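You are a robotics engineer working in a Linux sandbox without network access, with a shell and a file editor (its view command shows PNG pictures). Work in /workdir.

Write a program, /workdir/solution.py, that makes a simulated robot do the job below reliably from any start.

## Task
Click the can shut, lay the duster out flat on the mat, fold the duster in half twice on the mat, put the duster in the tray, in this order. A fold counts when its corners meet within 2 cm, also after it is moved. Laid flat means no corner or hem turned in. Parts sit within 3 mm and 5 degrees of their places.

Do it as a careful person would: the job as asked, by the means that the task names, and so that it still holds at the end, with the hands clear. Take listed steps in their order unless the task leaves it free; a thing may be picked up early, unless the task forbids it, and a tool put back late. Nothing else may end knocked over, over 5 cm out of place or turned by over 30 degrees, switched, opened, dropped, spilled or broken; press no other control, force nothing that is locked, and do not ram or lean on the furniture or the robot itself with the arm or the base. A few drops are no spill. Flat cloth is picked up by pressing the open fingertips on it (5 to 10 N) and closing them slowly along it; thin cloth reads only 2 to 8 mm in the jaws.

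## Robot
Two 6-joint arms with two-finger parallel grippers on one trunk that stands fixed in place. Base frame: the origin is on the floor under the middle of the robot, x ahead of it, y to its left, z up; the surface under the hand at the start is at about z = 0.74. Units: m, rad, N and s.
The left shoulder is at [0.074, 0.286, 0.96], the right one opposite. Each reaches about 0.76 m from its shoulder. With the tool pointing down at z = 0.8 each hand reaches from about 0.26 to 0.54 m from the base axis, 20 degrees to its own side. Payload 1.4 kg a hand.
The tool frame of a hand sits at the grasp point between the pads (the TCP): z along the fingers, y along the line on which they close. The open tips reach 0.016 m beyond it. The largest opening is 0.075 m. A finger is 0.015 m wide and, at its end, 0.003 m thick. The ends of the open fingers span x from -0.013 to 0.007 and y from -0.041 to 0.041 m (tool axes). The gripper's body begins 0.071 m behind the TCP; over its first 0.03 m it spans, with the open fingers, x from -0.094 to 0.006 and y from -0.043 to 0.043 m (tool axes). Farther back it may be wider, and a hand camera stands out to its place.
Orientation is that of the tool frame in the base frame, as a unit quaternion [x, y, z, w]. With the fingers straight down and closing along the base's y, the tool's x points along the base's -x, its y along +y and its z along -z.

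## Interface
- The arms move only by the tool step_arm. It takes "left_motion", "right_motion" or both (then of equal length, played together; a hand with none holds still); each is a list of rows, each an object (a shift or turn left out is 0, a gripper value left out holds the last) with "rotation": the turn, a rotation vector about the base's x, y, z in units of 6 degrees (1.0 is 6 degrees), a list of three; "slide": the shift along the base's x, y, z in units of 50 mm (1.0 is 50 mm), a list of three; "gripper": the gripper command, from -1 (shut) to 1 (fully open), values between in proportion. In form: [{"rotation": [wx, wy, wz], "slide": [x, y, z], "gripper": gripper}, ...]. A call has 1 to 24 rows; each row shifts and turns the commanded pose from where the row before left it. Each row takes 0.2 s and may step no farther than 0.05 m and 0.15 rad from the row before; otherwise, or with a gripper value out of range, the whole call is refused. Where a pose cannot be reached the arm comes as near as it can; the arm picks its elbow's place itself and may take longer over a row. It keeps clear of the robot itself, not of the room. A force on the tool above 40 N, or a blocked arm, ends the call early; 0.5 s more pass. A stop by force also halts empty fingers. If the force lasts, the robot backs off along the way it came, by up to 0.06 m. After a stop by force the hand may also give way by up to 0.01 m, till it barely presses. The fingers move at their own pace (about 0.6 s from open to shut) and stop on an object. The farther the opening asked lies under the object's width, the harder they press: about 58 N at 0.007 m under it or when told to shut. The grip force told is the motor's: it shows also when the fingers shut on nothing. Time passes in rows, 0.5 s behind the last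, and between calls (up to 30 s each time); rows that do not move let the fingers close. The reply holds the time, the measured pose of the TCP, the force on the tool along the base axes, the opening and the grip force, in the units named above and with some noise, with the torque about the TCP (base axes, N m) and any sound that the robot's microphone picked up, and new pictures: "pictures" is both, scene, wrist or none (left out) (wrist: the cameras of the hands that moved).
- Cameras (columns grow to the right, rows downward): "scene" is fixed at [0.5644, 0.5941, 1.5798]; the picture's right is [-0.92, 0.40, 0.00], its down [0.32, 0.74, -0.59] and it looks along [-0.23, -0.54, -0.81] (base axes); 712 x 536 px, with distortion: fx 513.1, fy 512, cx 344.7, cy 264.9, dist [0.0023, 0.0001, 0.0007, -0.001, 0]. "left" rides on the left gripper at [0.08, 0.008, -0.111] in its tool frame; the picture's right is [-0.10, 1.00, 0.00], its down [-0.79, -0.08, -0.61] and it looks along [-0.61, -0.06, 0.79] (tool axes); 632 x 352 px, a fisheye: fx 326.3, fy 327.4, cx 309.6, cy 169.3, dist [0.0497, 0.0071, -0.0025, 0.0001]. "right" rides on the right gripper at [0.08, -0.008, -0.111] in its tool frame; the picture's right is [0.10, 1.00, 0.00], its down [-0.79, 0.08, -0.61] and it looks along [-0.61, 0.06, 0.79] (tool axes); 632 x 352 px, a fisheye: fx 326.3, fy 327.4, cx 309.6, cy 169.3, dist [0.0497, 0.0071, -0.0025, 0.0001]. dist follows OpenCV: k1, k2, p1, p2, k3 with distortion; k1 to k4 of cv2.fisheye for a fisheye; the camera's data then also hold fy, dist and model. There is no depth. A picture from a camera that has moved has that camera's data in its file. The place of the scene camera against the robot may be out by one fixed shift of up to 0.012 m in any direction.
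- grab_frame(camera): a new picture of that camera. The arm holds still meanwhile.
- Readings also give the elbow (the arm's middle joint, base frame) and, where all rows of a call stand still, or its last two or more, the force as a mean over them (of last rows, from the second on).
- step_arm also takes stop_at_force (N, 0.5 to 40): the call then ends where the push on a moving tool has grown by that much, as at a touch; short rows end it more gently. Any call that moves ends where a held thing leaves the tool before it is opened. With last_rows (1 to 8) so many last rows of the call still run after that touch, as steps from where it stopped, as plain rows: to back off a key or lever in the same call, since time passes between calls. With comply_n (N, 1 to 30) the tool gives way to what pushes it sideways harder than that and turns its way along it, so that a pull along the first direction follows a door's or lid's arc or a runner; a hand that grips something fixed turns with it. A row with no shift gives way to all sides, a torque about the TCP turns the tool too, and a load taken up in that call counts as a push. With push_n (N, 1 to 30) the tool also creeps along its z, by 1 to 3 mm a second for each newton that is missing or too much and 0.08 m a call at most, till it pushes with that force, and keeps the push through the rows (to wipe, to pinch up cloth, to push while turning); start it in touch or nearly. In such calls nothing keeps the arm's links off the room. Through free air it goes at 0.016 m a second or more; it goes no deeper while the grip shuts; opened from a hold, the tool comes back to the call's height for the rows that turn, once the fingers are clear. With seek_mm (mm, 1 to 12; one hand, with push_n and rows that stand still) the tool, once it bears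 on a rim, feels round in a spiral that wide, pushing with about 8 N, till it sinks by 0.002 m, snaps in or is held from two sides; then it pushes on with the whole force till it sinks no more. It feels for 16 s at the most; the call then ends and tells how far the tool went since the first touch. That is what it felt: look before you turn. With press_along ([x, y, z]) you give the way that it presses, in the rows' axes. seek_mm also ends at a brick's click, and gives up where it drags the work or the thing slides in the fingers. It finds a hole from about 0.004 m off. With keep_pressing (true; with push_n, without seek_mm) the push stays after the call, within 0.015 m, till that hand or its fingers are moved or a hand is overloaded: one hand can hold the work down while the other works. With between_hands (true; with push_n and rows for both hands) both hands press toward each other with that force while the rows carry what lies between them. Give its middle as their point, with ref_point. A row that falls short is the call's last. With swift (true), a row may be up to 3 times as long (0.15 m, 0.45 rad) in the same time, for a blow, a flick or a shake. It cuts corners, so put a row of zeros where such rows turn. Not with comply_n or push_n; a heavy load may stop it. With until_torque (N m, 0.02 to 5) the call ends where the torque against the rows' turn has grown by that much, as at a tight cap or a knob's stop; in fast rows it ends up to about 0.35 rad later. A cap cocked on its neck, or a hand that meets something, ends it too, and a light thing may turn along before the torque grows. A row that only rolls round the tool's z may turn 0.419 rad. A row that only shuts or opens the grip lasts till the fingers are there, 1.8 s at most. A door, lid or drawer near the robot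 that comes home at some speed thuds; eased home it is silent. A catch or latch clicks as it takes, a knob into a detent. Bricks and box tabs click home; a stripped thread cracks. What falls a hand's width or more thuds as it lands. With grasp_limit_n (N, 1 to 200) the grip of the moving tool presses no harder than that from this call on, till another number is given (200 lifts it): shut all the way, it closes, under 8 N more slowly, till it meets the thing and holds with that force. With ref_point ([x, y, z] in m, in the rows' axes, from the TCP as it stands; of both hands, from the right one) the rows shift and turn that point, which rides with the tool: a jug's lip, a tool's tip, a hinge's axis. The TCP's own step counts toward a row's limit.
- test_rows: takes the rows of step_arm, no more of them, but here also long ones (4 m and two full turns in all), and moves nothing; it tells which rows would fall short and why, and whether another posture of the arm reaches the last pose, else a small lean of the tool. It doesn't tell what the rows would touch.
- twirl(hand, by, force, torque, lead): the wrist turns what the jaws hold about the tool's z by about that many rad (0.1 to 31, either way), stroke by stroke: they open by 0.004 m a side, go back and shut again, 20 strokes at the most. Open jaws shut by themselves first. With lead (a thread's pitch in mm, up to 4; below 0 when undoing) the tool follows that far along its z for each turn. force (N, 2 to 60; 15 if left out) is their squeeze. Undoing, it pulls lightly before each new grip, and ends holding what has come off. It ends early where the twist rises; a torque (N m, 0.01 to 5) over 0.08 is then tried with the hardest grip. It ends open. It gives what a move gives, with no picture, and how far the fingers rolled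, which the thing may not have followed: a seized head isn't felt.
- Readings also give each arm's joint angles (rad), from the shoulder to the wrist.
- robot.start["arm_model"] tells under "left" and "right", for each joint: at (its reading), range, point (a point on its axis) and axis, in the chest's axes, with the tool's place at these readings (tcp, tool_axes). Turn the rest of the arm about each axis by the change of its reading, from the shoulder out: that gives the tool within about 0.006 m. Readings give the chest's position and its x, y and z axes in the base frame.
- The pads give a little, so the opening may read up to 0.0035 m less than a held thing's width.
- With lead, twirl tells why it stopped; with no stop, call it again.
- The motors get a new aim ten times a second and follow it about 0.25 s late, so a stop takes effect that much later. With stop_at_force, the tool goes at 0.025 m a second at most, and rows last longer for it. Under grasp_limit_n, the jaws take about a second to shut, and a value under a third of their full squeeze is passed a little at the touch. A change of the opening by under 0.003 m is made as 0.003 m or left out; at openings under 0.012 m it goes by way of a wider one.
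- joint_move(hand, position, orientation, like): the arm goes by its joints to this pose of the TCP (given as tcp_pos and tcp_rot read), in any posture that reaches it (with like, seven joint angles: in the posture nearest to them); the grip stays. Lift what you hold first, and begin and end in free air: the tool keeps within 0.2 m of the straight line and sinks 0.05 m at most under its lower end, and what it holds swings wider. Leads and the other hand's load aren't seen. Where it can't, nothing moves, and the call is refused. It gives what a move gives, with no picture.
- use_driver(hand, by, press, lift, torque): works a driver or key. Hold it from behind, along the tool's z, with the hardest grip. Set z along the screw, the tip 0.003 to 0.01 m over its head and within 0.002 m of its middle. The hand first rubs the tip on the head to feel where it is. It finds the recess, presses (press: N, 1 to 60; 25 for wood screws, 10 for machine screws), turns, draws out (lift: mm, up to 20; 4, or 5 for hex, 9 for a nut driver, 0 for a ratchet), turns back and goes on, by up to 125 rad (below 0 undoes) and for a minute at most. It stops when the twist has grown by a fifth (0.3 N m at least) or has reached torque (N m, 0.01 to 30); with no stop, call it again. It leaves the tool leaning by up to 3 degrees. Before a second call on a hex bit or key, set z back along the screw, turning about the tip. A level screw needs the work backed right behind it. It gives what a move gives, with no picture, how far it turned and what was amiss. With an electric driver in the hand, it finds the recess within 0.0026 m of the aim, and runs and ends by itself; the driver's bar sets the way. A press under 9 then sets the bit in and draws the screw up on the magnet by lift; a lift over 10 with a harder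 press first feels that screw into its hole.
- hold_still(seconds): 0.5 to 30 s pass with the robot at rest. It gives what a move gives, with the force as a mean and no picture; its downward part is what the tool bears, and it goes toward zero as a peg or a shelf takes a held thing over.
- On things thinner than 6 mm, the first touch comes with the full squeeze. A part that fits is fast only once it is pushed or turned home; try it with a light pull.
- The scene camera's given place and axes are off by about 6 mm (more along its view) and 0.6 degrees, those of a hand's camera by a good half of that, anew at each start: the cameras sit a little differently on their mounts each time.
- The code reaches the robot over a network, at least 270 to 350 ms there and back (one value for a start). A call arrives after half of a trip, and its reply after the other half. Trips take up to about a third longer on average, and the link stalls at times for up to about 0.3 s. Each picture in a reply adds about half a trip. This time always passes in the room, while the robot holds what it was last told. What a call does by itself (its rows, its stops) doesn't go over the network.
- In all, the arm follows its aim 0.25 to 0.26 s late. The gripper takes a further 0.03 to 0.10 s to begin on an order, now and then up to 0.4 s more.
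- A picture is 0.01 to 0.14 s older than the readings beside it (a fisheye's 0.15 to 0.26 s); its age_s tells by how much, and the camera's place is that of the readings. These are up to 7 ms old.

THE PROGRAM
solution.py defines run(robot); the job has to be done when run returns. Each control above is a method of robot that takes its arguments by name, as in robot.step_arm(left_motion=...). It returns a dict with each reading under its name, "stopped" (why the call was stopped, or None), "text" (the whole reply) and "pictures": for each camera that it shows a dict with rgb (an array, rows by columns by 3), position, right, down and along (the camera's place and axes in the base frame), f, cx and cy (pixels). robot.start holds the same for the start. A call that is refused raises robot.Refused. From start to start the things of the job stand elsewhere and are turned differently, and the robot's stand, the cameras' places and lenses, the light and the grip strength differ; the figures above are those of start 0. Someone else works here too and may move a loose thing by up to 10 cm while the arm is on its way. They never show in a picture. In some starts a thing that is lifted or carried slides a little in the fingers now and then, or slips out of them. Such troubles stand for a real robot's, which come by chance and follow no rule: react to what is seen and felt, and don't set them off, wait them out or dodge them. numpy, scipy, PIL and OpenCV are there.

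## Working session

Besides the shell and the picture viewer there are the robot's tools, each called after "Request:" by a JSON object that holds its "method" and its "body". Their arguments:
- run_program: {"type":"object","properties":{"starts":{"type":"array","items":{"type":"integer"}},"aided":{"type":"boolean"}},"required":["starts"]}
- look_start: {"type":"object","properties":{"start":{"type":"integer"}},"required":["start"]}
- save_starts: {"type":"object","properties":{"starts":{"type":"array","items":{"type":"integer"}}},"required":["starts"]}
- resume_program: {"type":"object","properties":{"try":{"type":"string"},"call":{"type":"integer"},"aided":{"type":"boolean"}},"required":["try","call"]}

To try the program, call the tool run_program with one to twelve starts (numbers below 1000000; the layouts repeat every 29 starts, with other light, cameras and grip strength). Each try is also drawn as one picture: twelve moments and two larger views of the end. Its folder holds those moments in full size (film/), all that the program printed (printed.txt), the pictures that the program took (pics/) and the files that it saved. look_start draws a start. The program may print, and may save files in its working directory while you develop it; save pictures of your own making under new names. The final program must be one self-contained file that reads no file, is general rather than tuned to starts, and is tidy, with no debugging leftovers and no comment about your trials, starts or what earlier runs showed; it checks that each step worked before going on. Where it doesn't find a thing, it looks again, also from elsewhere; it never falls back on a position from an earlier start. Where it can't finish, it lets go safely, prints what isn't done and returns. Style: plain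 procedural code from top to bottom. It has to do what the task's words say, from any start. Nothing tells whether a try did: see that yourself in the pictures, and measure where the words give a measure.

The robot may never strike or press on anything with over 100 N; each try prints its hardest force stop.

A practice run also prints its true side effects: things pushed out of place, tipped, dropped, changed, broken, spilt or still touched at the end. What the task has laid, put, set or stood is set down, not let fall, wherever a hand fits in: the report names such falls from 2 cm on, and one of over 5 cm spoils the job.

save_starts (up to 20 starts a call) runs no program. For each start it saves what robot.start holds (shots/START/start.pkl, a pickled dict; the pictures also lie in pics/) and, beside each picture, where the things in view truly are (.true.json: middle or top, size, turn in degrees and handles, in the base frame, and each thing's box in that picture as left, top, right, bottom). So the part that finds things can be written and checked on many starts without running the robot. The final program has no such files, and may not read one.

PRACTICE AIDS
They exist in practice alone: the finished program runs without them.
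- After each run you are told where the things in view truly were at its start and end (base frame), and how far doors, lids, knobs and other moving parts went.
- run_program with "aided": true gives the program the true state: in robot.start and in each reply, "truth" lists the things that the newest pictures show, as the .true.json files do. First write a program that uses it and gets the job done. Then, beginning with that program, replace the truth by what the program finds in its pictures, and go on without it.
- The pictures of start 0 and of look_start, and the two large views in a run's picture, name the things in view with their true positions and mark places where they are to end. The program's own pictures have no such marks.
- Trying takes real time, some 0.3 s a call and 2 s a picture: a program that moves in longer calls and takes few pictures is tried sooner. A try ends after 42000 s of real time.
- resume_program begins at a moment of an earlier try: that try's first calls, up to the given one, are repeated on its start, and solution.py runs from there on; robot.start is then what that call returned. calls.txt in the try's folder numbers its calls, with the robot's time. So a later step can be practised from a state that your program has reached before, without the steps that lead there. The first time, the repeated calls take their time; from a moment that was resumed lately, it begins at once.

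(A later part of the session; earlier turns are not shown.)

View /workdir/tmp/a.png

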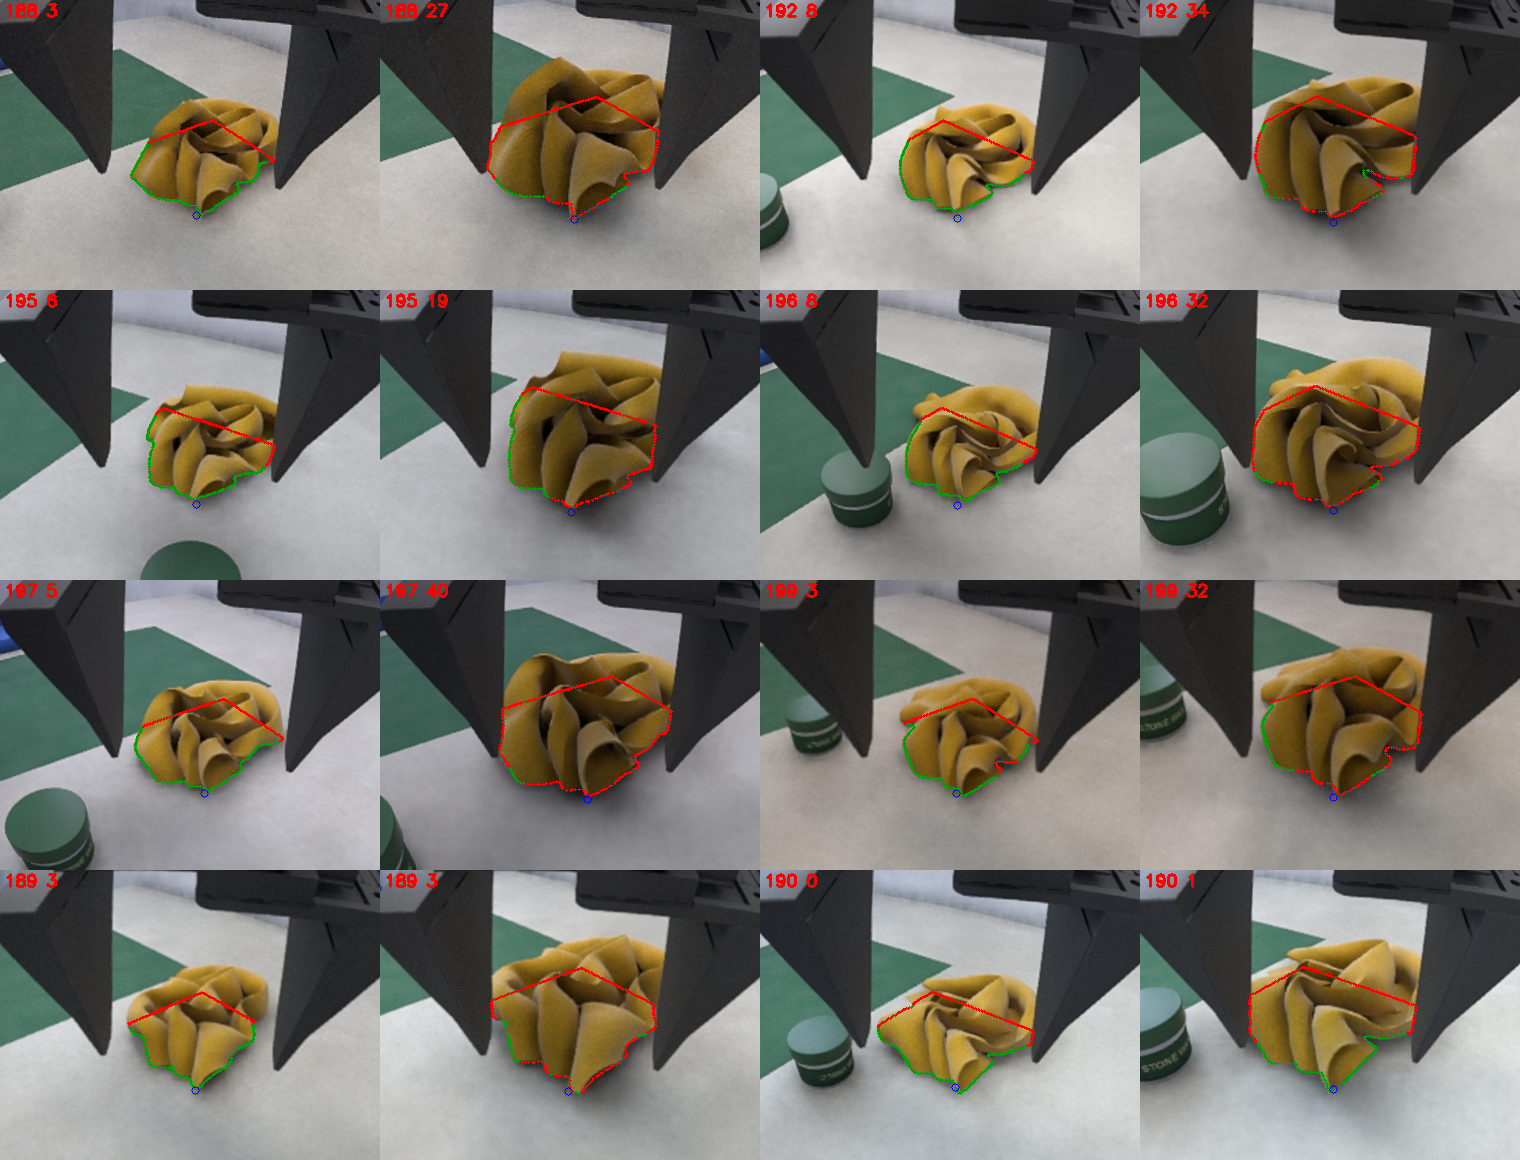

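```bash
cd /workdir/dev; mkdir -p v162; cp core.py things.py can.py tray.py see.py cloth.py fold.py main.py v162/; wc -l *.py | tail -1; cat core.py see.py
```

```text
  5243 total
import cv2
import numpy as np
from scipy.optimize import least_squares
from scipy.spatial.transform import Rotation

HANDS = ("left", "right")
SIDE = {"left": 1.0, "right": -1.0}
OTHER = {"left": "right", "right": "left"}
UP = np.array([0.0, 0.0, 1.0])
TABLE = 0.74
OPEN = 0.075
DOWN_TOOL = np.diag([-1.0, 1.0, -1.0])
TIP = np.array([0.003, 0.0, 0.016])
ERROR_TERMS = 24

S = {}


# ---------------------------------------------------------------- geometry

def unit(v):
    v = np.asarray(v, float)
    return v / (np.linalg.norm(v) + 1e-12)


def length(v):
    return float(np.linalg.norm(v))


def rot(v):
    return cv2.Rodrigues(np.asarray(v, float))[0]


def rotvec(R):
    return Rotation.from_matrix(R).as_rotvec()


def heading(v):
    return float(np.degrees(np.arctan2(v[1], v[0])))


def direction(degrees):
    return np.array([np.cos(np.radians(degrees)), np.sin(np.radians(degrees))])


def wrap(degrees, period=360.0):
    return (degrees + period / 2) % period - period / 2


def above(xy, level):
    return np.array([xy[0], xy[1], TABLE + level])


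# ---------------------------------------------------------------- arm model

def tool(yaw, pitch=0.0):
    """Fingers down, turned by yaw and leaning forward by pitch (degrees)."""
    return rot([0, 0, np.radians(yaw)]) @ rot([0, -np.radians(pitch), 0]) @ DOWN_TOOL


def shoulder(hand):
    return np.array([0.06, 0.3 * SIDE[hand], 0.96])


def arm_chain(hand, p, R):
    """Joint points and axes for a TCP pose, and how far it is from the arm's limits."""
    upper, fore = 0.264, 0.2523
    wrist = p - 0.044 * R[:, 0] - 0.1663 * R[:, 2]
    w = wrist - shoulder(hand)
    Z = rot([0, 0, np.arctan2(w[1], w[0])])
    M = Z.T @ R @ DOWN_TOOL
    pitch, side, roll = np.arctan2(M[0, 2], M[2, 2]), -np.arcsin(np.clip(M[1, 2], -1, 1)), np.arctan2(M[1, 0], M[1, 1])
    x, z = np.hypot(w[0], w[1]) - 0.02 + 0.074 * np.sin(pitch), w[2] + 0.074 * np.cos(pitch)
    span = np.hypot(x, z)
    bend = np.arccos(np.clip((span ** 2 - upper ** 2 - fore ** 2) / (2 * upper * fore), -1, 1))
    lift = np.arctan2(x, z) - np.arctan2(fore * np.sin(bend), upper + fore * np.cos(bend))
    elbow = bend + 0.2402
    room = min((upper + fore - span) * 8, 3.054 - elbow, 1.536 - abs(pitch + np.pi - lift - elbow),
               1.536 - abs(side), 2.059 - abs(roll), lift + 1.2)
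    P = Z @ rot([0, pitch, 0])
    top = shoulder(hand) + 0.02 * Z[:, 0]
    points = [shoulder(hand), top, top + upper * Z @ [np.sin(lift), 0, np.cos(lift)], wrist + 0.074 * P[:, 2], wrist, wrist]
    return np.array(points), np.array([UP, Z[:, 1], Z[:, 1], Z[:, 1], P[:, 0], R[:, 2]]), room


def error_basis(hand, p, R):
    """Turn and shift of the tool for each kind of error: joint zeros, mounts, sag and link lengths."""
    points, axes, _ = arm_chain(hand, p, R)
    joint = np.c_[axes, np.cross(axes, p - points)]
    load = np.sum(axes * np.cross(p - 0.04 * R[:, 0] - 0.13 * R[:, 2] - points, -UP), axis=1)
    eye, none = np.eye(3), np.zeros((3, 3))
    links = np.diff(points[1:5], axis=0)
    return np.vstack([0.03 * joint,
                      0.012 * np.c_[eye, np.cross(eye, p - points[0])][:2], 0.007 * np.c_[none, eye],
                      0.008 * np.c_[R.T, none], 0.005 * np.c_[none, R.T],
                      0.1 * (joint * load[:, None])[1:5],
                      0.003 * np.c_[none, links / np.linalg.norm(links, axis=1, keepdims=True)]]).T


def read_pose(hand, reply=None):
    reply = reply or S["reply"]
    return np.array(reply[hand + "_tcp_pos"], float), Rotation.from_quat(reply[hand + "_tcp_rot"]).as_matrix()


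def to_true(hand, p, R):
    """Where the fingertips truly are when the arm reads this pose."""
    e = error_basis(hand, p, R) @ S["error"][hand]
    R = rot(e[:3]) @ R
    return p + e[3:] + R @ (TIP + S["tip"][hand]), R


def to_read(hand, tip, R):
    p, Q = tip - R @ TIP, R
    for _ in range(3):
        e = error_basis(hand, p, Q) @ S["error"][hand]
        p, Q = tip - e[3:] - R @ (TIP + S["tip"][hand]), rot(-e[:3]) @ R
    return p, Q


def pose(hand):
    return to_true(hand, *read_pose(hand))


def aim(hand):
    return to_true(hand, *S["aim"][hand])


def hand_points(tip, R, width):
    """Points on the fingers, the gripper's body and, last, the camera."""
    fingers = [(x, side * (width / 2 + 0.003 + 0.27 * s), -s) for s in (0, 0.015, 0.03, 0.05, 0.07) for side in (-1, 1)
               for x in (0.004, -0.006 - 0.45 * s, -0.016 - 0.9 * s)]
    body = [(x, y, -s) for x in (0.005, -0.045, -0.097) for y in (-0.05, 0, 0.05) for s in (0.087, 0.13, 0.18)]
    return tip + np.array(fingers + body + [(0.04, 0, -0.135), (0.08, 0, -0.121)]) @ R.T


def clearance(points, posts):
    """The least distance from points to upright posts given by their tops."""
    d = points[:, None] - posts[None]
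    d[..., 2] = np.maximum(d[..., 2], 0)
    return float(np.sqrt((d ** 2).sum(2).min())) if len(posts) else 1.0


def margin(hand, tip, R):
    """How easily a pose is reached: below 0 not at all, from 0.2 on freely. The robot's own beam and post count."""
    p, Q = to_read(hand, np.asarray(tip, float), R)
    points = hand_points(p + Q @ TIP, Q, OPEN)
    beam = np.maximum(points[:, 0] - 0.172, points[:, 2] - 0.86).min()
    post = length((points[-1] - shoulder(hand))[:2]) - 0.095
    return min(arm_chain(hand, p, Q)[2], 16 * beam, 16 * post)


def easiest(hand, tip, turns):
    """The first of these turns that the arm reaches with ease, or else the best."""
    tip, best = np.asarray(tip, float), None
    for R in turns:
        room = min(margin(hand, tip, R), 0.2)
        if best is None or room > best[0]:
            best = room, R
        if room >= 0.2:
            break
    return tip, best[1]


def posed(hand, tip, yaw, lean=0.0, most=35.0):
    """A pose at this point with both fingertips level, leaning as nearly as it can by lean."""
    return easiest(hand, tip, (tool(yaw, pitch) for pitch in sorted(np.arange(-20, most + 0.1, 2.5), key=lambda pitch: abs(pitch - lean))))


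def reaching(hand, tip, R):
    """A pose at this point, turned like R but leaning away from the shoulder as far as the arm needs."""
    outward = heading(tip - shoulder(hand))
    return easiest(hand, tip, (tool(outward, tilt) @ tool(outward).T @ R for tilt in np.arange(0, 70, 2.5)))


# ---------------------------------------------------------------- motion

def line(hand, start, goal, step=0.03, rows=None):
    """Poses along a straight way; the wrist rolls the way round that it can."""
    (p0, R0), (p1, R1) = start, goal
    y0, y1 = (heading(p - shoulder(hand)) + wrap(heading(R[:, 1]) - 90 - heading(p - shoulder(hand))) for p, R in (start, goal))
    L0, L1 = tool(y0).T @ R0, tool(y1).T @ R1
    lean = rotvec(L1 @ L0.T)
    rows = rows or max(1, int(np.ceil(max(length(p1 - p0) / step, np.hypot(length(lean), np.radians(y1 - y0)) / 0.13))))
    return [(p0 + (p1 - p0) * t, tool(y0 + (y1 - y0) * t) @ rot(lean * t) @ L0) for t in np.arange(1, rows + 1) / rows]


def next_row(hand, goal):
    """The row that leads to a pose (None: the last one). Friction holds each joint back, so each is sent a little farther."""
    (p0, R0), (sent, turned) = S["aim"][hand], S["sent"][hand]
    p, R = S["aim"][hand] = (p0, R0) if goal is None else to_read(hand, *goal)
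    points, axes, _ = arm_chain(hand, p, R)
    J = np.c_[axes, np.cross(axes, p - points)].T
    turning = np.linalg.lstsq(J, np.r_[rotvec(R @ R0.T), p - p0], rcond=1e-3)[0]
    slack = np.array([0.004, 0.047 * length((points[4] - points[0])[:2]), 0.012, 0.01, 0.01, 0.01])
    S["lead"][hand] = np.clip(S["lead"][hand] + 6 * (turning - np.clip(turning, -0.001, 0.001)), -slack, slack)
    lead = J @ S["lead"][hand]
    slide, turn = p + lead[3:] - sent, rotvec(rot(lead[:3]) @ R @ turned.T)
    share = 1 / max(1, length(slide) / 0.0495, length(turn) / 0.148)
    S["sent"][hand] = sent + share * slide, rot(share * turn) @ turned
    return {"slide": (share * slide / 0.05).tolist(), "rotation": (share * turn / np.radians(6)).tolist()}


def restart(hand):
    """Go on from the pose that the arm reads."""
    S["aim"][hand], S["sent"][hand], S["lead"][hand], S["pressed"][hand] = read_pose(hand), read_pose(hand), np.zeros(6), np.inf


def rebase(hand, change):
    """Take it that the arm's aim has moved unseen, as it does in pressing."""
    for key in ("aim", "sent"):
        S[key][hand] = S[key][hand][0] + change, S[key][hand][1]


def play(paths, widths=None, **options):
    """Send true fingertip poses, one a row (None holds still), with the openings wanted in each row."""
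    widths, count = widths or {}, max(len(path) for path in paths.values())
    for first in range(0, count, 24):
        motions, last = {}, min(count, first + 24)
        for hand, path in paths.items():
            rows = motions[hand + "_motion"] = [next_row(hand, path[k] if k < len(path) else None) for k in range(first, last)]
            for row, width in zip(rows, np.atleast_1d(widths.get(hand, []))[first:]):
                row["gripper"] = float(np.clip(2 * width / OPEN - 1, -1, 1))
        S["reply"] = S["robot"].step_arm(**motions, **{k: v for k, v in options.items() if k != "pictures" or last == count})
        S["heard"] += str(S["reply"].get("heard") or "")
        cut_short = S["reply"]["stopped"] or "hand out of reach" in S["reply"]["text"]
        for hand in paths:
            z, aimed = read_pose(hand)[0][2], S["aim"][hand][0][2]
            if cut_short:
                restart(hand)
            elif "push_n" in options:
                rebase(hand, (z - options["push_n"] / 500 - aimed) * UP)
                S["pressed"][hand] = z
            elif z > S["pressed"][hand] + 0.006:
                rebase(hand, (z - aimed) * UP)
                S["pressed"][hand] = np.inf
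        if cut_short:
            return False
    return True


def move(goals, step=0.04, widths=None, rest=0, **options):
    """Straight lines to the goals, all hands arriving together."""
    starts = {hand: aim(hand) for hand in goals}
    rows = max(len(line(hand, starts[hand], goals[hand], step)) for hand in goals)
    return play({hand: line(hand, starts[hand], goals[hand], rows=rows) + [None] * rest for hand in goals}, widths, **options)


def shift(hands, offset, step=0.03, **options):
    return move({hand: (aim(hand)[0] + offset, aim(hand)[1]) for hand in hands}, step, **options)


def grip(hands, widths, **options):
    return play({hand: [None] * len(widths) for hand in hands}, {hand: widths for hand in hands}, **options)


def press(hands, width, rows, **options):
    """Press the fingertips down. The first row takes up the joints' slack, or the tips would slide outward."""
    return play({hand: [(aim(hand)[0] - 0.005 * UP, aim(hand)[1])] + [None] * rows for hand in hands}, {hand: width for hand in hands}, **options)


def opening(hand):
    return S["reply"][hand + "_opening"]


def height(hand):
    return pose(hand)[0][2] - TABLE


def blocked(hand):
    """Whether something holds the hand up."""
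    return aim(hand)[0][2] - pose(hand)[0][2] < -0.022 or S["reply"][hand + "_wrist_force"][2] > 16


def settle(goals, tolerance=0.002, tries=3, loose=0.008):
    """Correct the hands till they read at these poses."""
    def worst():
        return max(length(p - pose(hand)[0]) + 0.06 * length(rotvec(R @ pose(hand)[1].T)) for hand, (p, R) in goals.items())

    for _ in range(tries):
        if not tolerance < worst() < 0.045 or any(map(blocked, goals)):
            break
        if not move({hand: (aim(hand)[0] + p - pose(hand)[0], R @ pose(hand)[1].T @ aim(hand)[1]) for hand, (p, R) in goals.items()}, 0.012, rest=1):
            return False
    with open("settle.txt", "a") as out: out.write("%s %d %.1f %.1f\n" % (sys._getframe(1).f_code.co_name, _, worst() * 1000, tolerance * 1000)) #dbg
    return worst() < loose


def lower(hand, p, R, **options):
    """Come down the last few centimetres onto a point, straight from above."""
    return (margin(hand, p, R) > 0.05 and move({hand: (p + 0.02 * UP, R)}, 0.015, rest=1, **options)
            and settle({hand: (p + 0.018 * UP, R)}, 0.006, 2, loose=0.015) and not blocked(hand)
            and shift([hand], p + 0.002 * UP - pose(hand)[0], 0.006, rest=1) and settle({hand: (p, R)}))


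def travel(goals, level=0.12, widths=None, **options):
    """Go to the goals over the top of everything on the table."""
    paths = {}
    for hand, (p, R) in goals.items():
        here = aim(hand)
        rise, over = (reaching(hand, above(q, level), Q) if q[2] < TABLE + level - 0.01 else (q, Q) for q, Q in (here, (p, R)))
        across = [q if margin(hand, *q) > 0.08 else reaching(hand, *q) for q in line(hand, rise, over, 0.045)]
        paths[hand] = line(hand, here, rise, 0.035) + across + line(hand, across[-1], (p, R), 0.025) + [None] * 2
    arrived = play(paths, widths, **options)
    for hand in goals:
        off = read_pose(hand)[0] - S["aim"][hand][0]
        if length(off) > 0.012:
            rebase(hand, off)
    return arrived


def shut(hands, rows=3, **options):
    """Close the fingers; true if each hand then holds something."""
    grip(hands, list(np.linspace(max(map(opening, hands)), 0, rows + 1)[1:]), **options)
    for _ in range(3):
        if S["reply"]["stopped"]:
            grip(hands, [0], **options)
    return holding(hands)


def holding(hands):
    return all(0.0003 < opening(hand) < 0.018 for hand in hands)


# ---------------------------------------------------------------- cameras

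def lens(cam):
    return np.array([cam["f"], cam.get("fy", cam["f"])]), np.array([cam["cx"], cam["cy"]]), np.array(cam.get("dist", [0.0] * 5), float)


def rays(cam, pixels):
    """Unit rays through pixels, in the camera's own axes."""
    f, centre, dist = lens(cam)
    m = (np.asarray(pixels, float).reshape(-1, 2) - centre) / f
    if cam.get("model") == "fisheye":
        bent = angle = np.linalg.norm(m, axis=1) + 1e-9
        for _ in range(6):
            angle = bent / np.polyval(np.r_[dist[3::-1], 1], angle ** 2)
        return np.c_[m * (np.sin(angle) / bent)[:, None], np.cos(angle)]
    d = np.c_[cv2.undistortPoints(m[:, None], np.eye(3), dist)[:, 0], np.ones(len(m))] if len(m) else np.zeros((0, 3))
    return d / np.linalg.norm(d, axis=1, keepdims=True)


def pixels_of(cam, d):
    """Pixels of directions given in the camera's own axes."""
    f, centre, dist = lens(cam)
    if cam.get("model") == "fisheye":
        r = np.hypot(d[:, 0], d[:, 1]) + 1e-12
        angle = np.minimum(np.arctan2(r, d[:, 2]), 1.6)
        return d[:, :2] * (angle * np.polyval(np.r_[dist[3::-1], 1], angle ** 2) / r)[:, None] * f + centre
    x, y = np.clip(d[:, :2] / np.maximum(d[:, 2:], 1e-3), -2, 2).T
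    r2 = x * x + y * y
    k = 1 + dist[0] * r2 + dist[1] * r2 ** 2 + dist[4] * r2 ** 3
    return np.c_[x * k + 2 * dist[2] * x * y + dist[3] * (r2 + 2 * x * x),
                 y * k + 2 * dist[3] * x * y + dist[2] * (r2 + 2 * y * y)] * f + centre
< truncated lines 357-476 >
...ge to the model; x is the camera's error, then the mat."""
    place, axes = camera_pose(view, x[:6])
    d = view["edge"] @ axes.T
    a = np.c_[mat_corners(x[6:]), np.full(4, TABLE)] - place
    b = np.roll(a, -1, axis=0)
    n = np.cross(a, b)
    n /= np.linalg.norm(n, axis=1, keepdims=True)
    off = d @ n.T
    if sides is None:
        a, b = (v / np.linalg.norm(v, axis=1, keepdims=True) for v in (a, b))
        beyond = np.maximum(0, np.maximum(-d @ np.cross(n, a).T, -d @ np.cross(b, n).T))
        sides = np.argmin(np.hypot(off, beyond), axis=1)
    return off[np.arange(len(d)), sides] * view["f"], sides


def calibrate(scales=(3.0, 1.5)):
    """Fit the mat, the scene camera and both arms' errors to all mat edges seen so far."""
    spans = {"scene": slice(5, 11), "left": slice(11, 11 + ERROR_TERMS), "right": slice(11 + ERROR_TERMS, None)}
    for scale in scales:
        x = np.r_[S["mat"], S["error"]["scene"], S["error"]["left"], S["error"]["right"]]
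        prior = np.r_[np.full(5, 1 / 0.03 ** 2), np.ones(len(x) - 5)]
        H, g = np.diag(prior), prior * (x - np.r_[S["mat_seen"], np.zeros(len(x) - 5)])
        for view in S["edges"]:
            local = np.r_[view["basis"] @ S["error"][view["name"]], S["mat"]]
            r, sides = edge_misfit(view, local)
            J = np.array([edge_misfit(view, local + 1e-5 * e, sides)[0] - r for e in np.eye(11)]).T / 1e-5
            A = np.zeros((len(r), len(x)))
            A[:, :5], A[:, spans[view["name"]]] = J[:, 6:], J[:, :6] @ view["basis"]
            w = (2.0 if view["name"] == "scene" else 0.25) / (1 + (r / scale) ** 2)
            H, g = H + A.T @ (A * w[:, None]), g + A.T @ (w * r)
        x -= np.linalg.solve(H, g)
        S["mat"] = x[:5]
        S["error"] = {name: x[span] for name, span in spans.items()}


def remember_edges(view):
    edge = mat_pixels(view)
    if len(edge) >= 40:
        edge = edge[np.linspace(0, len(edge) - 1, 200 if view["name"] == "scene" else 48).astype(int)]
        S["edges"].append(dict({k: view[k] for k in ("name", "position", "axes", "pivot", "basis", "f")}, edge=rays(view, edge)))


def views(learn=True):
    """The pictures of the last reply; the mat's edges in them refine the calibration."""
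    found = {name: make_view(name, S["reply"], picture) for name, picture in S["reply"].get("pictures", {}).items()}
    if learn:
        for name in HANDS:
            if name in found:
                remember_edges(found[name])
        calibrate()
    return found


def parked(hand, swing=0.0):
    """The hand's pose at rest, swung outward round the shoulder by so many degrees."""
    Z = rot([0, 0, np.radians(swing * SIDE[hand])])
    return shoulder(hand) + Z @ [0.16, 0.11 * SIDE[hand], 0.01], Z @ tool(20 * SIDE[hand])


def in_sight(hand, swing):
    """How many points of a parked arm stand between the scene camera and the work."""
    eye = np.array(S["robot"].start["pictures"]["scene"]["position"])
    sights = np.vstack([hand_points(*parked(hand, swing), OPEN), arm_chain(hand, *parked(hand, swing))[0][2:]]) - eye
    shadows = eye[:2] + sights[:, :2] * (TABLE - eye[2]) / np.minimum(sights[:, 2:], -0.01)
    return np.all(np.abs(shadows - [0.42, 0.1]) < [0.24, 0.4], axis=1).sum()


def picture_of(name):
    return make_view(name, S["reply"], S["robot"].grab_frame(camera=name)["pictures"][name])


def look():
    """A new scene picture; a parked arm that would hide the work swings aside for it."""
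    arcs = {}
    for hand in HANDS:
        swing = min(range(0, 106, 15), key=lambda swing: in_sight(hand, swing) + swing / 8)
        if swing and length(aim(hand)[0] - parked(hand)[0]) < 0.05:
            arcs[hand] = [parked(hand, angle) for angle in range(0, swing + 1, 5)]
    if arcs:
        play({hand: arc + [None] * 2 for hand, arc in arcs.items()})
    view = picture_of("scene")
    if arcs:
        play({hand: arc[::-1] for hand, arc in arcs.items()})
    return view


def find_fingertips(hand, shots):
    """How far the fingertips lie from where the hand's camera expects them."""
    view = shots[0]
    bright = np.max([2.5 * np.exp(v["log"].max(2)) - 1.5 * np.exp(v["log"].min(2)) for v in shots], axis=0)

    def expected(offset):
        tips = view["pivot"] + (offset + [[0.0065, -0.0388, 0.0135], [0.0065, 0.0388, 0.0135]]) @ view["tool"].T
        return pixels_of(view, (tips - view["position"]) @ view["axes"])

    seen = []
    for u, v in np.round(expected(np.zeros(3))).astype(int):
        patch = cv2.resize(bright[v - 30:v + 45, u - 30:u + 30], None, fx=4, fy=4, interpolation=cv2.INTER_LINEAR)
        dark = blobs(patch < 0.6 * np.percentile(patch, 5) + 0.4 * np.percentile(patch, 50), 1000)
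        if not dark or dark[0][0].any():
            return np.zeros(3)
        rows, columns = np.nonzero(dark[0])
        seen.append([u - 30.4 + columns[rows < rows.min() + 8].mean() / 4, v - 30.4 + rows.min() / 4])
    fit = least_squares(lambda d: np.r_[(expected(d) - seen).ravel(), d / 0.008], np.zeros(3))
    return fit.x if length(fit.x) < 0.015 else np.zeros(3)


def begin(robot):
    S.clear()
    S.update(robot=robot, done=0, reply=robot.start, edges=[], white={}, heard="", aim={}, sent={}, lead={}, pressed={},
             tip={hand: np.zeros(3) for hand in HANDS},
             error={"scene": np.zeros(6), "left": np.zeros(ERROR_TERMS), "right": np.zeros(ERROR_TERMS)})
    for hand in HANDS:
        restart(hand)


def find_mat(view):
    if len(mat_pixels(view)) < 200:
        return False
    points = on_plane(view, outline(blobs(tidy(colour(view["log"], "green"), 7), 1)[0])[0])
    centre, size, turn = cv2.minAreaRect(points.astype(np.float32))
    if abs(wrap(turn, 180)) > 45:
        size = size[::-1]
    S["mat"] = S["mat_seen"] = np.r_[centre, np.radians(wrap(turn, 90)), np.array(size) / 2]
    remember_edges(view)
    calibrate((30, 10, 3))
    return True


def park(hands=HANDS):
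    """Bring the open hands out of the scene camera's way; an arm that is stuck draws back a little first."""
    for _ in range(3):
        if travel({hand: parked(hand) for hand in hands}, widths={hand: OPEN for hand in hands}):
            break
        for hand in hands:
            p, R = pose(hand)
            move({hand: reaching(hand, p + 0.04 * unit(above(shoulder(hand) + [0.25, 0, 0], 0.25) - p), R)})


def survey():
    """Find the mat, then view it with both hands to learn where the arms truly are."""
    park()
    if not find_mat(look()):
        return False
    x, y = S["mat"][:2]
    shots = {hand: [] for hand in HANDS}
    plan = [((-0.20, 0.20, 0.22), 35, 0), ((-0.02, 0.20, 0.13), 75, 10), ((-0.17, 0.13, 0.11), 5, 15), ((-0.10, 0.17, 0.20), 45, 25)]
    for (dx, dy, level), yaw, pitch in plan:
        move({hand: posed(hand, above((max(x + dx, 0.23), y + dy * SIDE[hand]), level), -yaw * SIDE[hand], pitch) for hand in HANDS},
             0.048, rest=2, pictures="wrist")
        for hand, view in views(False).items():
            shots[hand].append(view)
            remember_edges(view)
    calibrate((40, 20, 10, 5, 3, 1.5, 1.5))
    for hand in HANDS:
        S["tip"][hand] = find_fingertips(hand, shots[hand])
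    return True


# ---------------------------------------------------------------- seeing the duster

HEM = 0.297
STEP = 0.002


def covered(view):
    """The pixels that the robot itself fills."""
    log = view["log"]
    mask = tidy((np.ptp(log, axis=2) < 0.22) & (log.max(2) < 4.3), 5).astype(np.uint8)
    if view["name"] == "scene":
        return mask
    points = project(view, hand_points(*to_true(view["name"], view["pivot"], view["tool"]), view["opening"]))
    fingers = points[:30].reshape(5, 2, 3, 2)
    for part in (fingers[:, 0], fingers[:, 1], fingers[4]):
        cv2.fillConvexPoly(mask, cv2.convexHull(part.reshape(-1, 2).astype(np.int32)), 1)
    return cv2.dilate(mask, np.ones((9, 9), np.uint8))


def duster_borders(view, centre, half, level=0.003):
    """The outlines of the duster's visible parts, largest first: points anticlockwise in even steps, and which are not hidden."""
    cell = 0.0015 if half > 0.2 else 0.001
    grid, log, seen = overhead(view, centre, half, level, cell)
    hidden = ~seen | (overhead(dict(view, log=covered(view)), centre, half, level, cell)[1] > 0)
    hidden[[0, -1]] = hidden[:, [0, -1]] = True
    hidden = cv2.dilate(hidden.astype(np.uint8), np.ones((5, 5), np.uint8)) > 0
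    borders = []
    for part in blobs(tidy(colour(log, "yellow") & seen), 0.0005 / cell ** 2):
        columns, rows = max(cv2.findContours(part.astype(np.uint8), cv2.RETR_EXTERNAL, cv2.CHAIN_APPROX_NONE)[0], key=len)[:, 0].T
        points = sum(np.roll(grid[rows, columns], k, axis=0) for k in (-1, 0, 1)) / 3
        walked = np.r_[0, np.cumsum(np.linalg.norm(np.diff(points, axis=0), axis=1))]
        picks = np.searchsorted(walked, np.arange(0, walked[-1], STEP))
        if cv2.contourArea(points.astype(np.float32), True) < 0:
            picks = picks[::-1]
        borders.append((points[picks], ~hidden[rows, columns][picks]))
    return borders


def duster_border(view, centre, half, level=0.003):
    return (duster_borders(view, centre, half, level) or [(np.zeros((0, 2)), np.zeros(0, bool))])[0]


def hem_from(border, sure, start, way):
    """The straight stretch of outline that leaves a point: a point on it, its direction and its length."""
    found = border[start], unit(border[(start + 10 * way) % len(border)] - border[start]), 0.0
    for reach in (0.025, 0.04, 0.06, 0.08, 0.12, 0.16, 0.2, 0.25):
        picks = (start + way * np.arange(4, int(reach / STEP))) % len(border)
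        middle = border[picks].mean(0)
        along, across = np.linalg.svd(border[picks] - middle, full_matrices=False)[2]
        if not sure[picks].all() or np.abs((border[picks] - middle) @ across).max() > 0.002 + 0.025 * reach:
            break
        found = (middle, along * np.sign(along @ found[1]), reach) if reach < 0.1 else found[:2] + (reach,)
    return found


def corners_of(border, sure):
    """The outline's tips. Ways and hems are the directions and straight lengths to the right and left, seen from outside."""
    ahead, behind = np.roll(border, -10, axis=0) - border, np.roll(border, 10, axis=0) - border
    angles = np.degrees(np.arctan2(behind[:, 1], behind[:, 0]) - np.arctan2(ahead[:, 1], ahead[:, 0])) % 360
    sharpest = np.min([np.roll(angles, k) for k in range(-7, 8)], axis=0) if len(border) else angles
    corners = []
    for i in np.nonzero((angles == sharpest) & (angles < 140) & sure)[0]:
        (a, right, hem_a), (b, left, hem_b) = hem_from(border, sure, i, 1), hem_from(border, sure, i, -1)
        angle, tip = (heading(left) - heading(right)) % 360, border[i]
        if 60 < angle < 120 and min(hem_a, hem_b) > 0:
            tip = a + right * np.linalg.solve(np.c_[right, -left], b - a)[0]
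        blunt = np.linalg.norm(border - tip, axis=1).min()
        corners.append({"tip": tip, "point": border[i], "angle": angle, "inward": heading(right) + angle / 2, "ways": (right, left),
                        "hems": (hem_a, hem_b), "blunt": blunt, "clean": abs(angle - 90) < 15 and min(hem_a, hem_b) > 0.03 and blunt < 0.008})
    return corners


def corners_in(view, centre, half, level=0.003):
    return [corner for part in duster_borders(view, centre, half, level) for corner in corners_of(*part)]


def area_of(border):
    """An outline's area as a share of the whole duster's."""
    return cv2.contourArea(border.astype(np.float32)) / HEM ** 2 if len(border) else 0.0


def corner_at(border, sure, point, inward):
    """The corner at a point of an outline; where the outline is round, a blunt one stands in."""
    near = [c for c in corners_of(border, sure) if length(c["point"] - point) < 0.012 and abs(wrap(c["inward"] - inward)) < 50]
    blunt = {"tip": point, "point": point, "angle": 180, "inward": inward, "ways": (direction(inward - 45), direction(inward + 45)),
             "hems": (0, 0), "blunt": 0.02, "clean": False}
    return min(near, key=lambda c: length(c["point"] - point), default=blunt)


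def outermost(parts, outward, centre=(0, 0), reach=np.inf):
    """The visible corner that stands out farthest in a direction, within reach of a point, or None."""
    found = []
    for border, sure in parts:
        points = border[sure & (np.linalg.norm(border - centre, axis=1) < reach)]
        if len(points):
            found.append(corner_at(border, sure, points[np.argmax(points @ direction(outward))], outward + 180))
    return max(found, key=lambda c: c["point"] @ direction(outward), default=None)


def four_corners(border, face=0.0):
    """The outline's corners toward near right, far right, far left and near left, and the sides that end at them."""
    if not len(border):
        return None, np.zeros(4)
    four = [outermost([(border, np.ones(len(border), bool))], face + outward) for outward in (-135, -45, 45, 135)]
    return four, np.array([length(four[k]["tip"] - four[k - 1]["tip"]) for k in range(4)])


def beyond_mat(border):
    """How far an outline reaches over the mat's edge."""
    x, y, turn, a, b = S["mat"]
    return float((np.abs((border - [x, y]) @ rot([0, 0, turn])[:2, :2]) - [a, b]).max())


def layer_gap(view, near, inward, level):
    """At a folded corner: the tip that all layers' hems frame, and how far apart the layers' own tips lie. Edges show as fine shadows."""
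    grid, log, seen = overhead(view, near + 0.03 * direction(inward), 0.075, level, 0.0005)
    hems, lost = np.array([direction(inward - 45), direction(inward + 45)]), 0.04
    cloth = blobs(tidy(colour(log, "yellow") & seen), 8000)
    if not cloth:
        return near, lost
    shade = cv2.GaussianBlur(log[..., :2].mean(2), (0, 0), 1.3)
    slope = np.dstack([cv2.Sobel(shade, -1, 0, 1), cv2.Sobel(shade, -1, 1, 0)])
    slope /= np.median(np.linalg.norm(slope[cloth[0]], axis=1)) + 1e-6
    steep = np.linalg.norm(slope, axis=2)
    plain = cloth[0] & ~np.any(blobs((steep > 2.4) & (np.abs(slope @ direction(inward)) > 0.3 * steep), 70), axis=0)
    top = blobs(cv2.distanceTransform(plain.astype(np.uint8), cv2.DIST_L2, 5) > 10, 1000)

    def tip_of(mask, reach):
        inside = grid[mask] @ hems.T
        return inside[inside.sum(1) < inside.sum(1).min() + reach].min(0) @ hems

    tip = tip_of(cloth[0], 0.03)
    depth = (grid - tip) @ hems.T
    inner = (cv2.erode(cloth[0].astype(np.uint8), np.ones((21, 21), np.uint8)) > 0) & (depth.min(2) > 0.026) & (depth.sum(2) < 0.1)
    flap = (np.abs(slope[inner] @ direction(inward)) > 3.5).sum()
    DBG[:] = grid, log, top and top[0], ~plain, flap, [] #dbg
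    if not top or flap > 200:
        return tip, lost
    tips = [tip_of(top[0], 0.008) - 0.011 * direction(inward)]
    for k, short in enumerate(hems @ (tips[0] - tip)):
        if short > 0.007:
            tips.append(tip_of(cloth[0] & (depth[..., k] < short - 0.004), 0.004))
    DBG[5] = tips #dbg
    return tip, max(length(a - b) for a in tips for b in tips + [tip])
```

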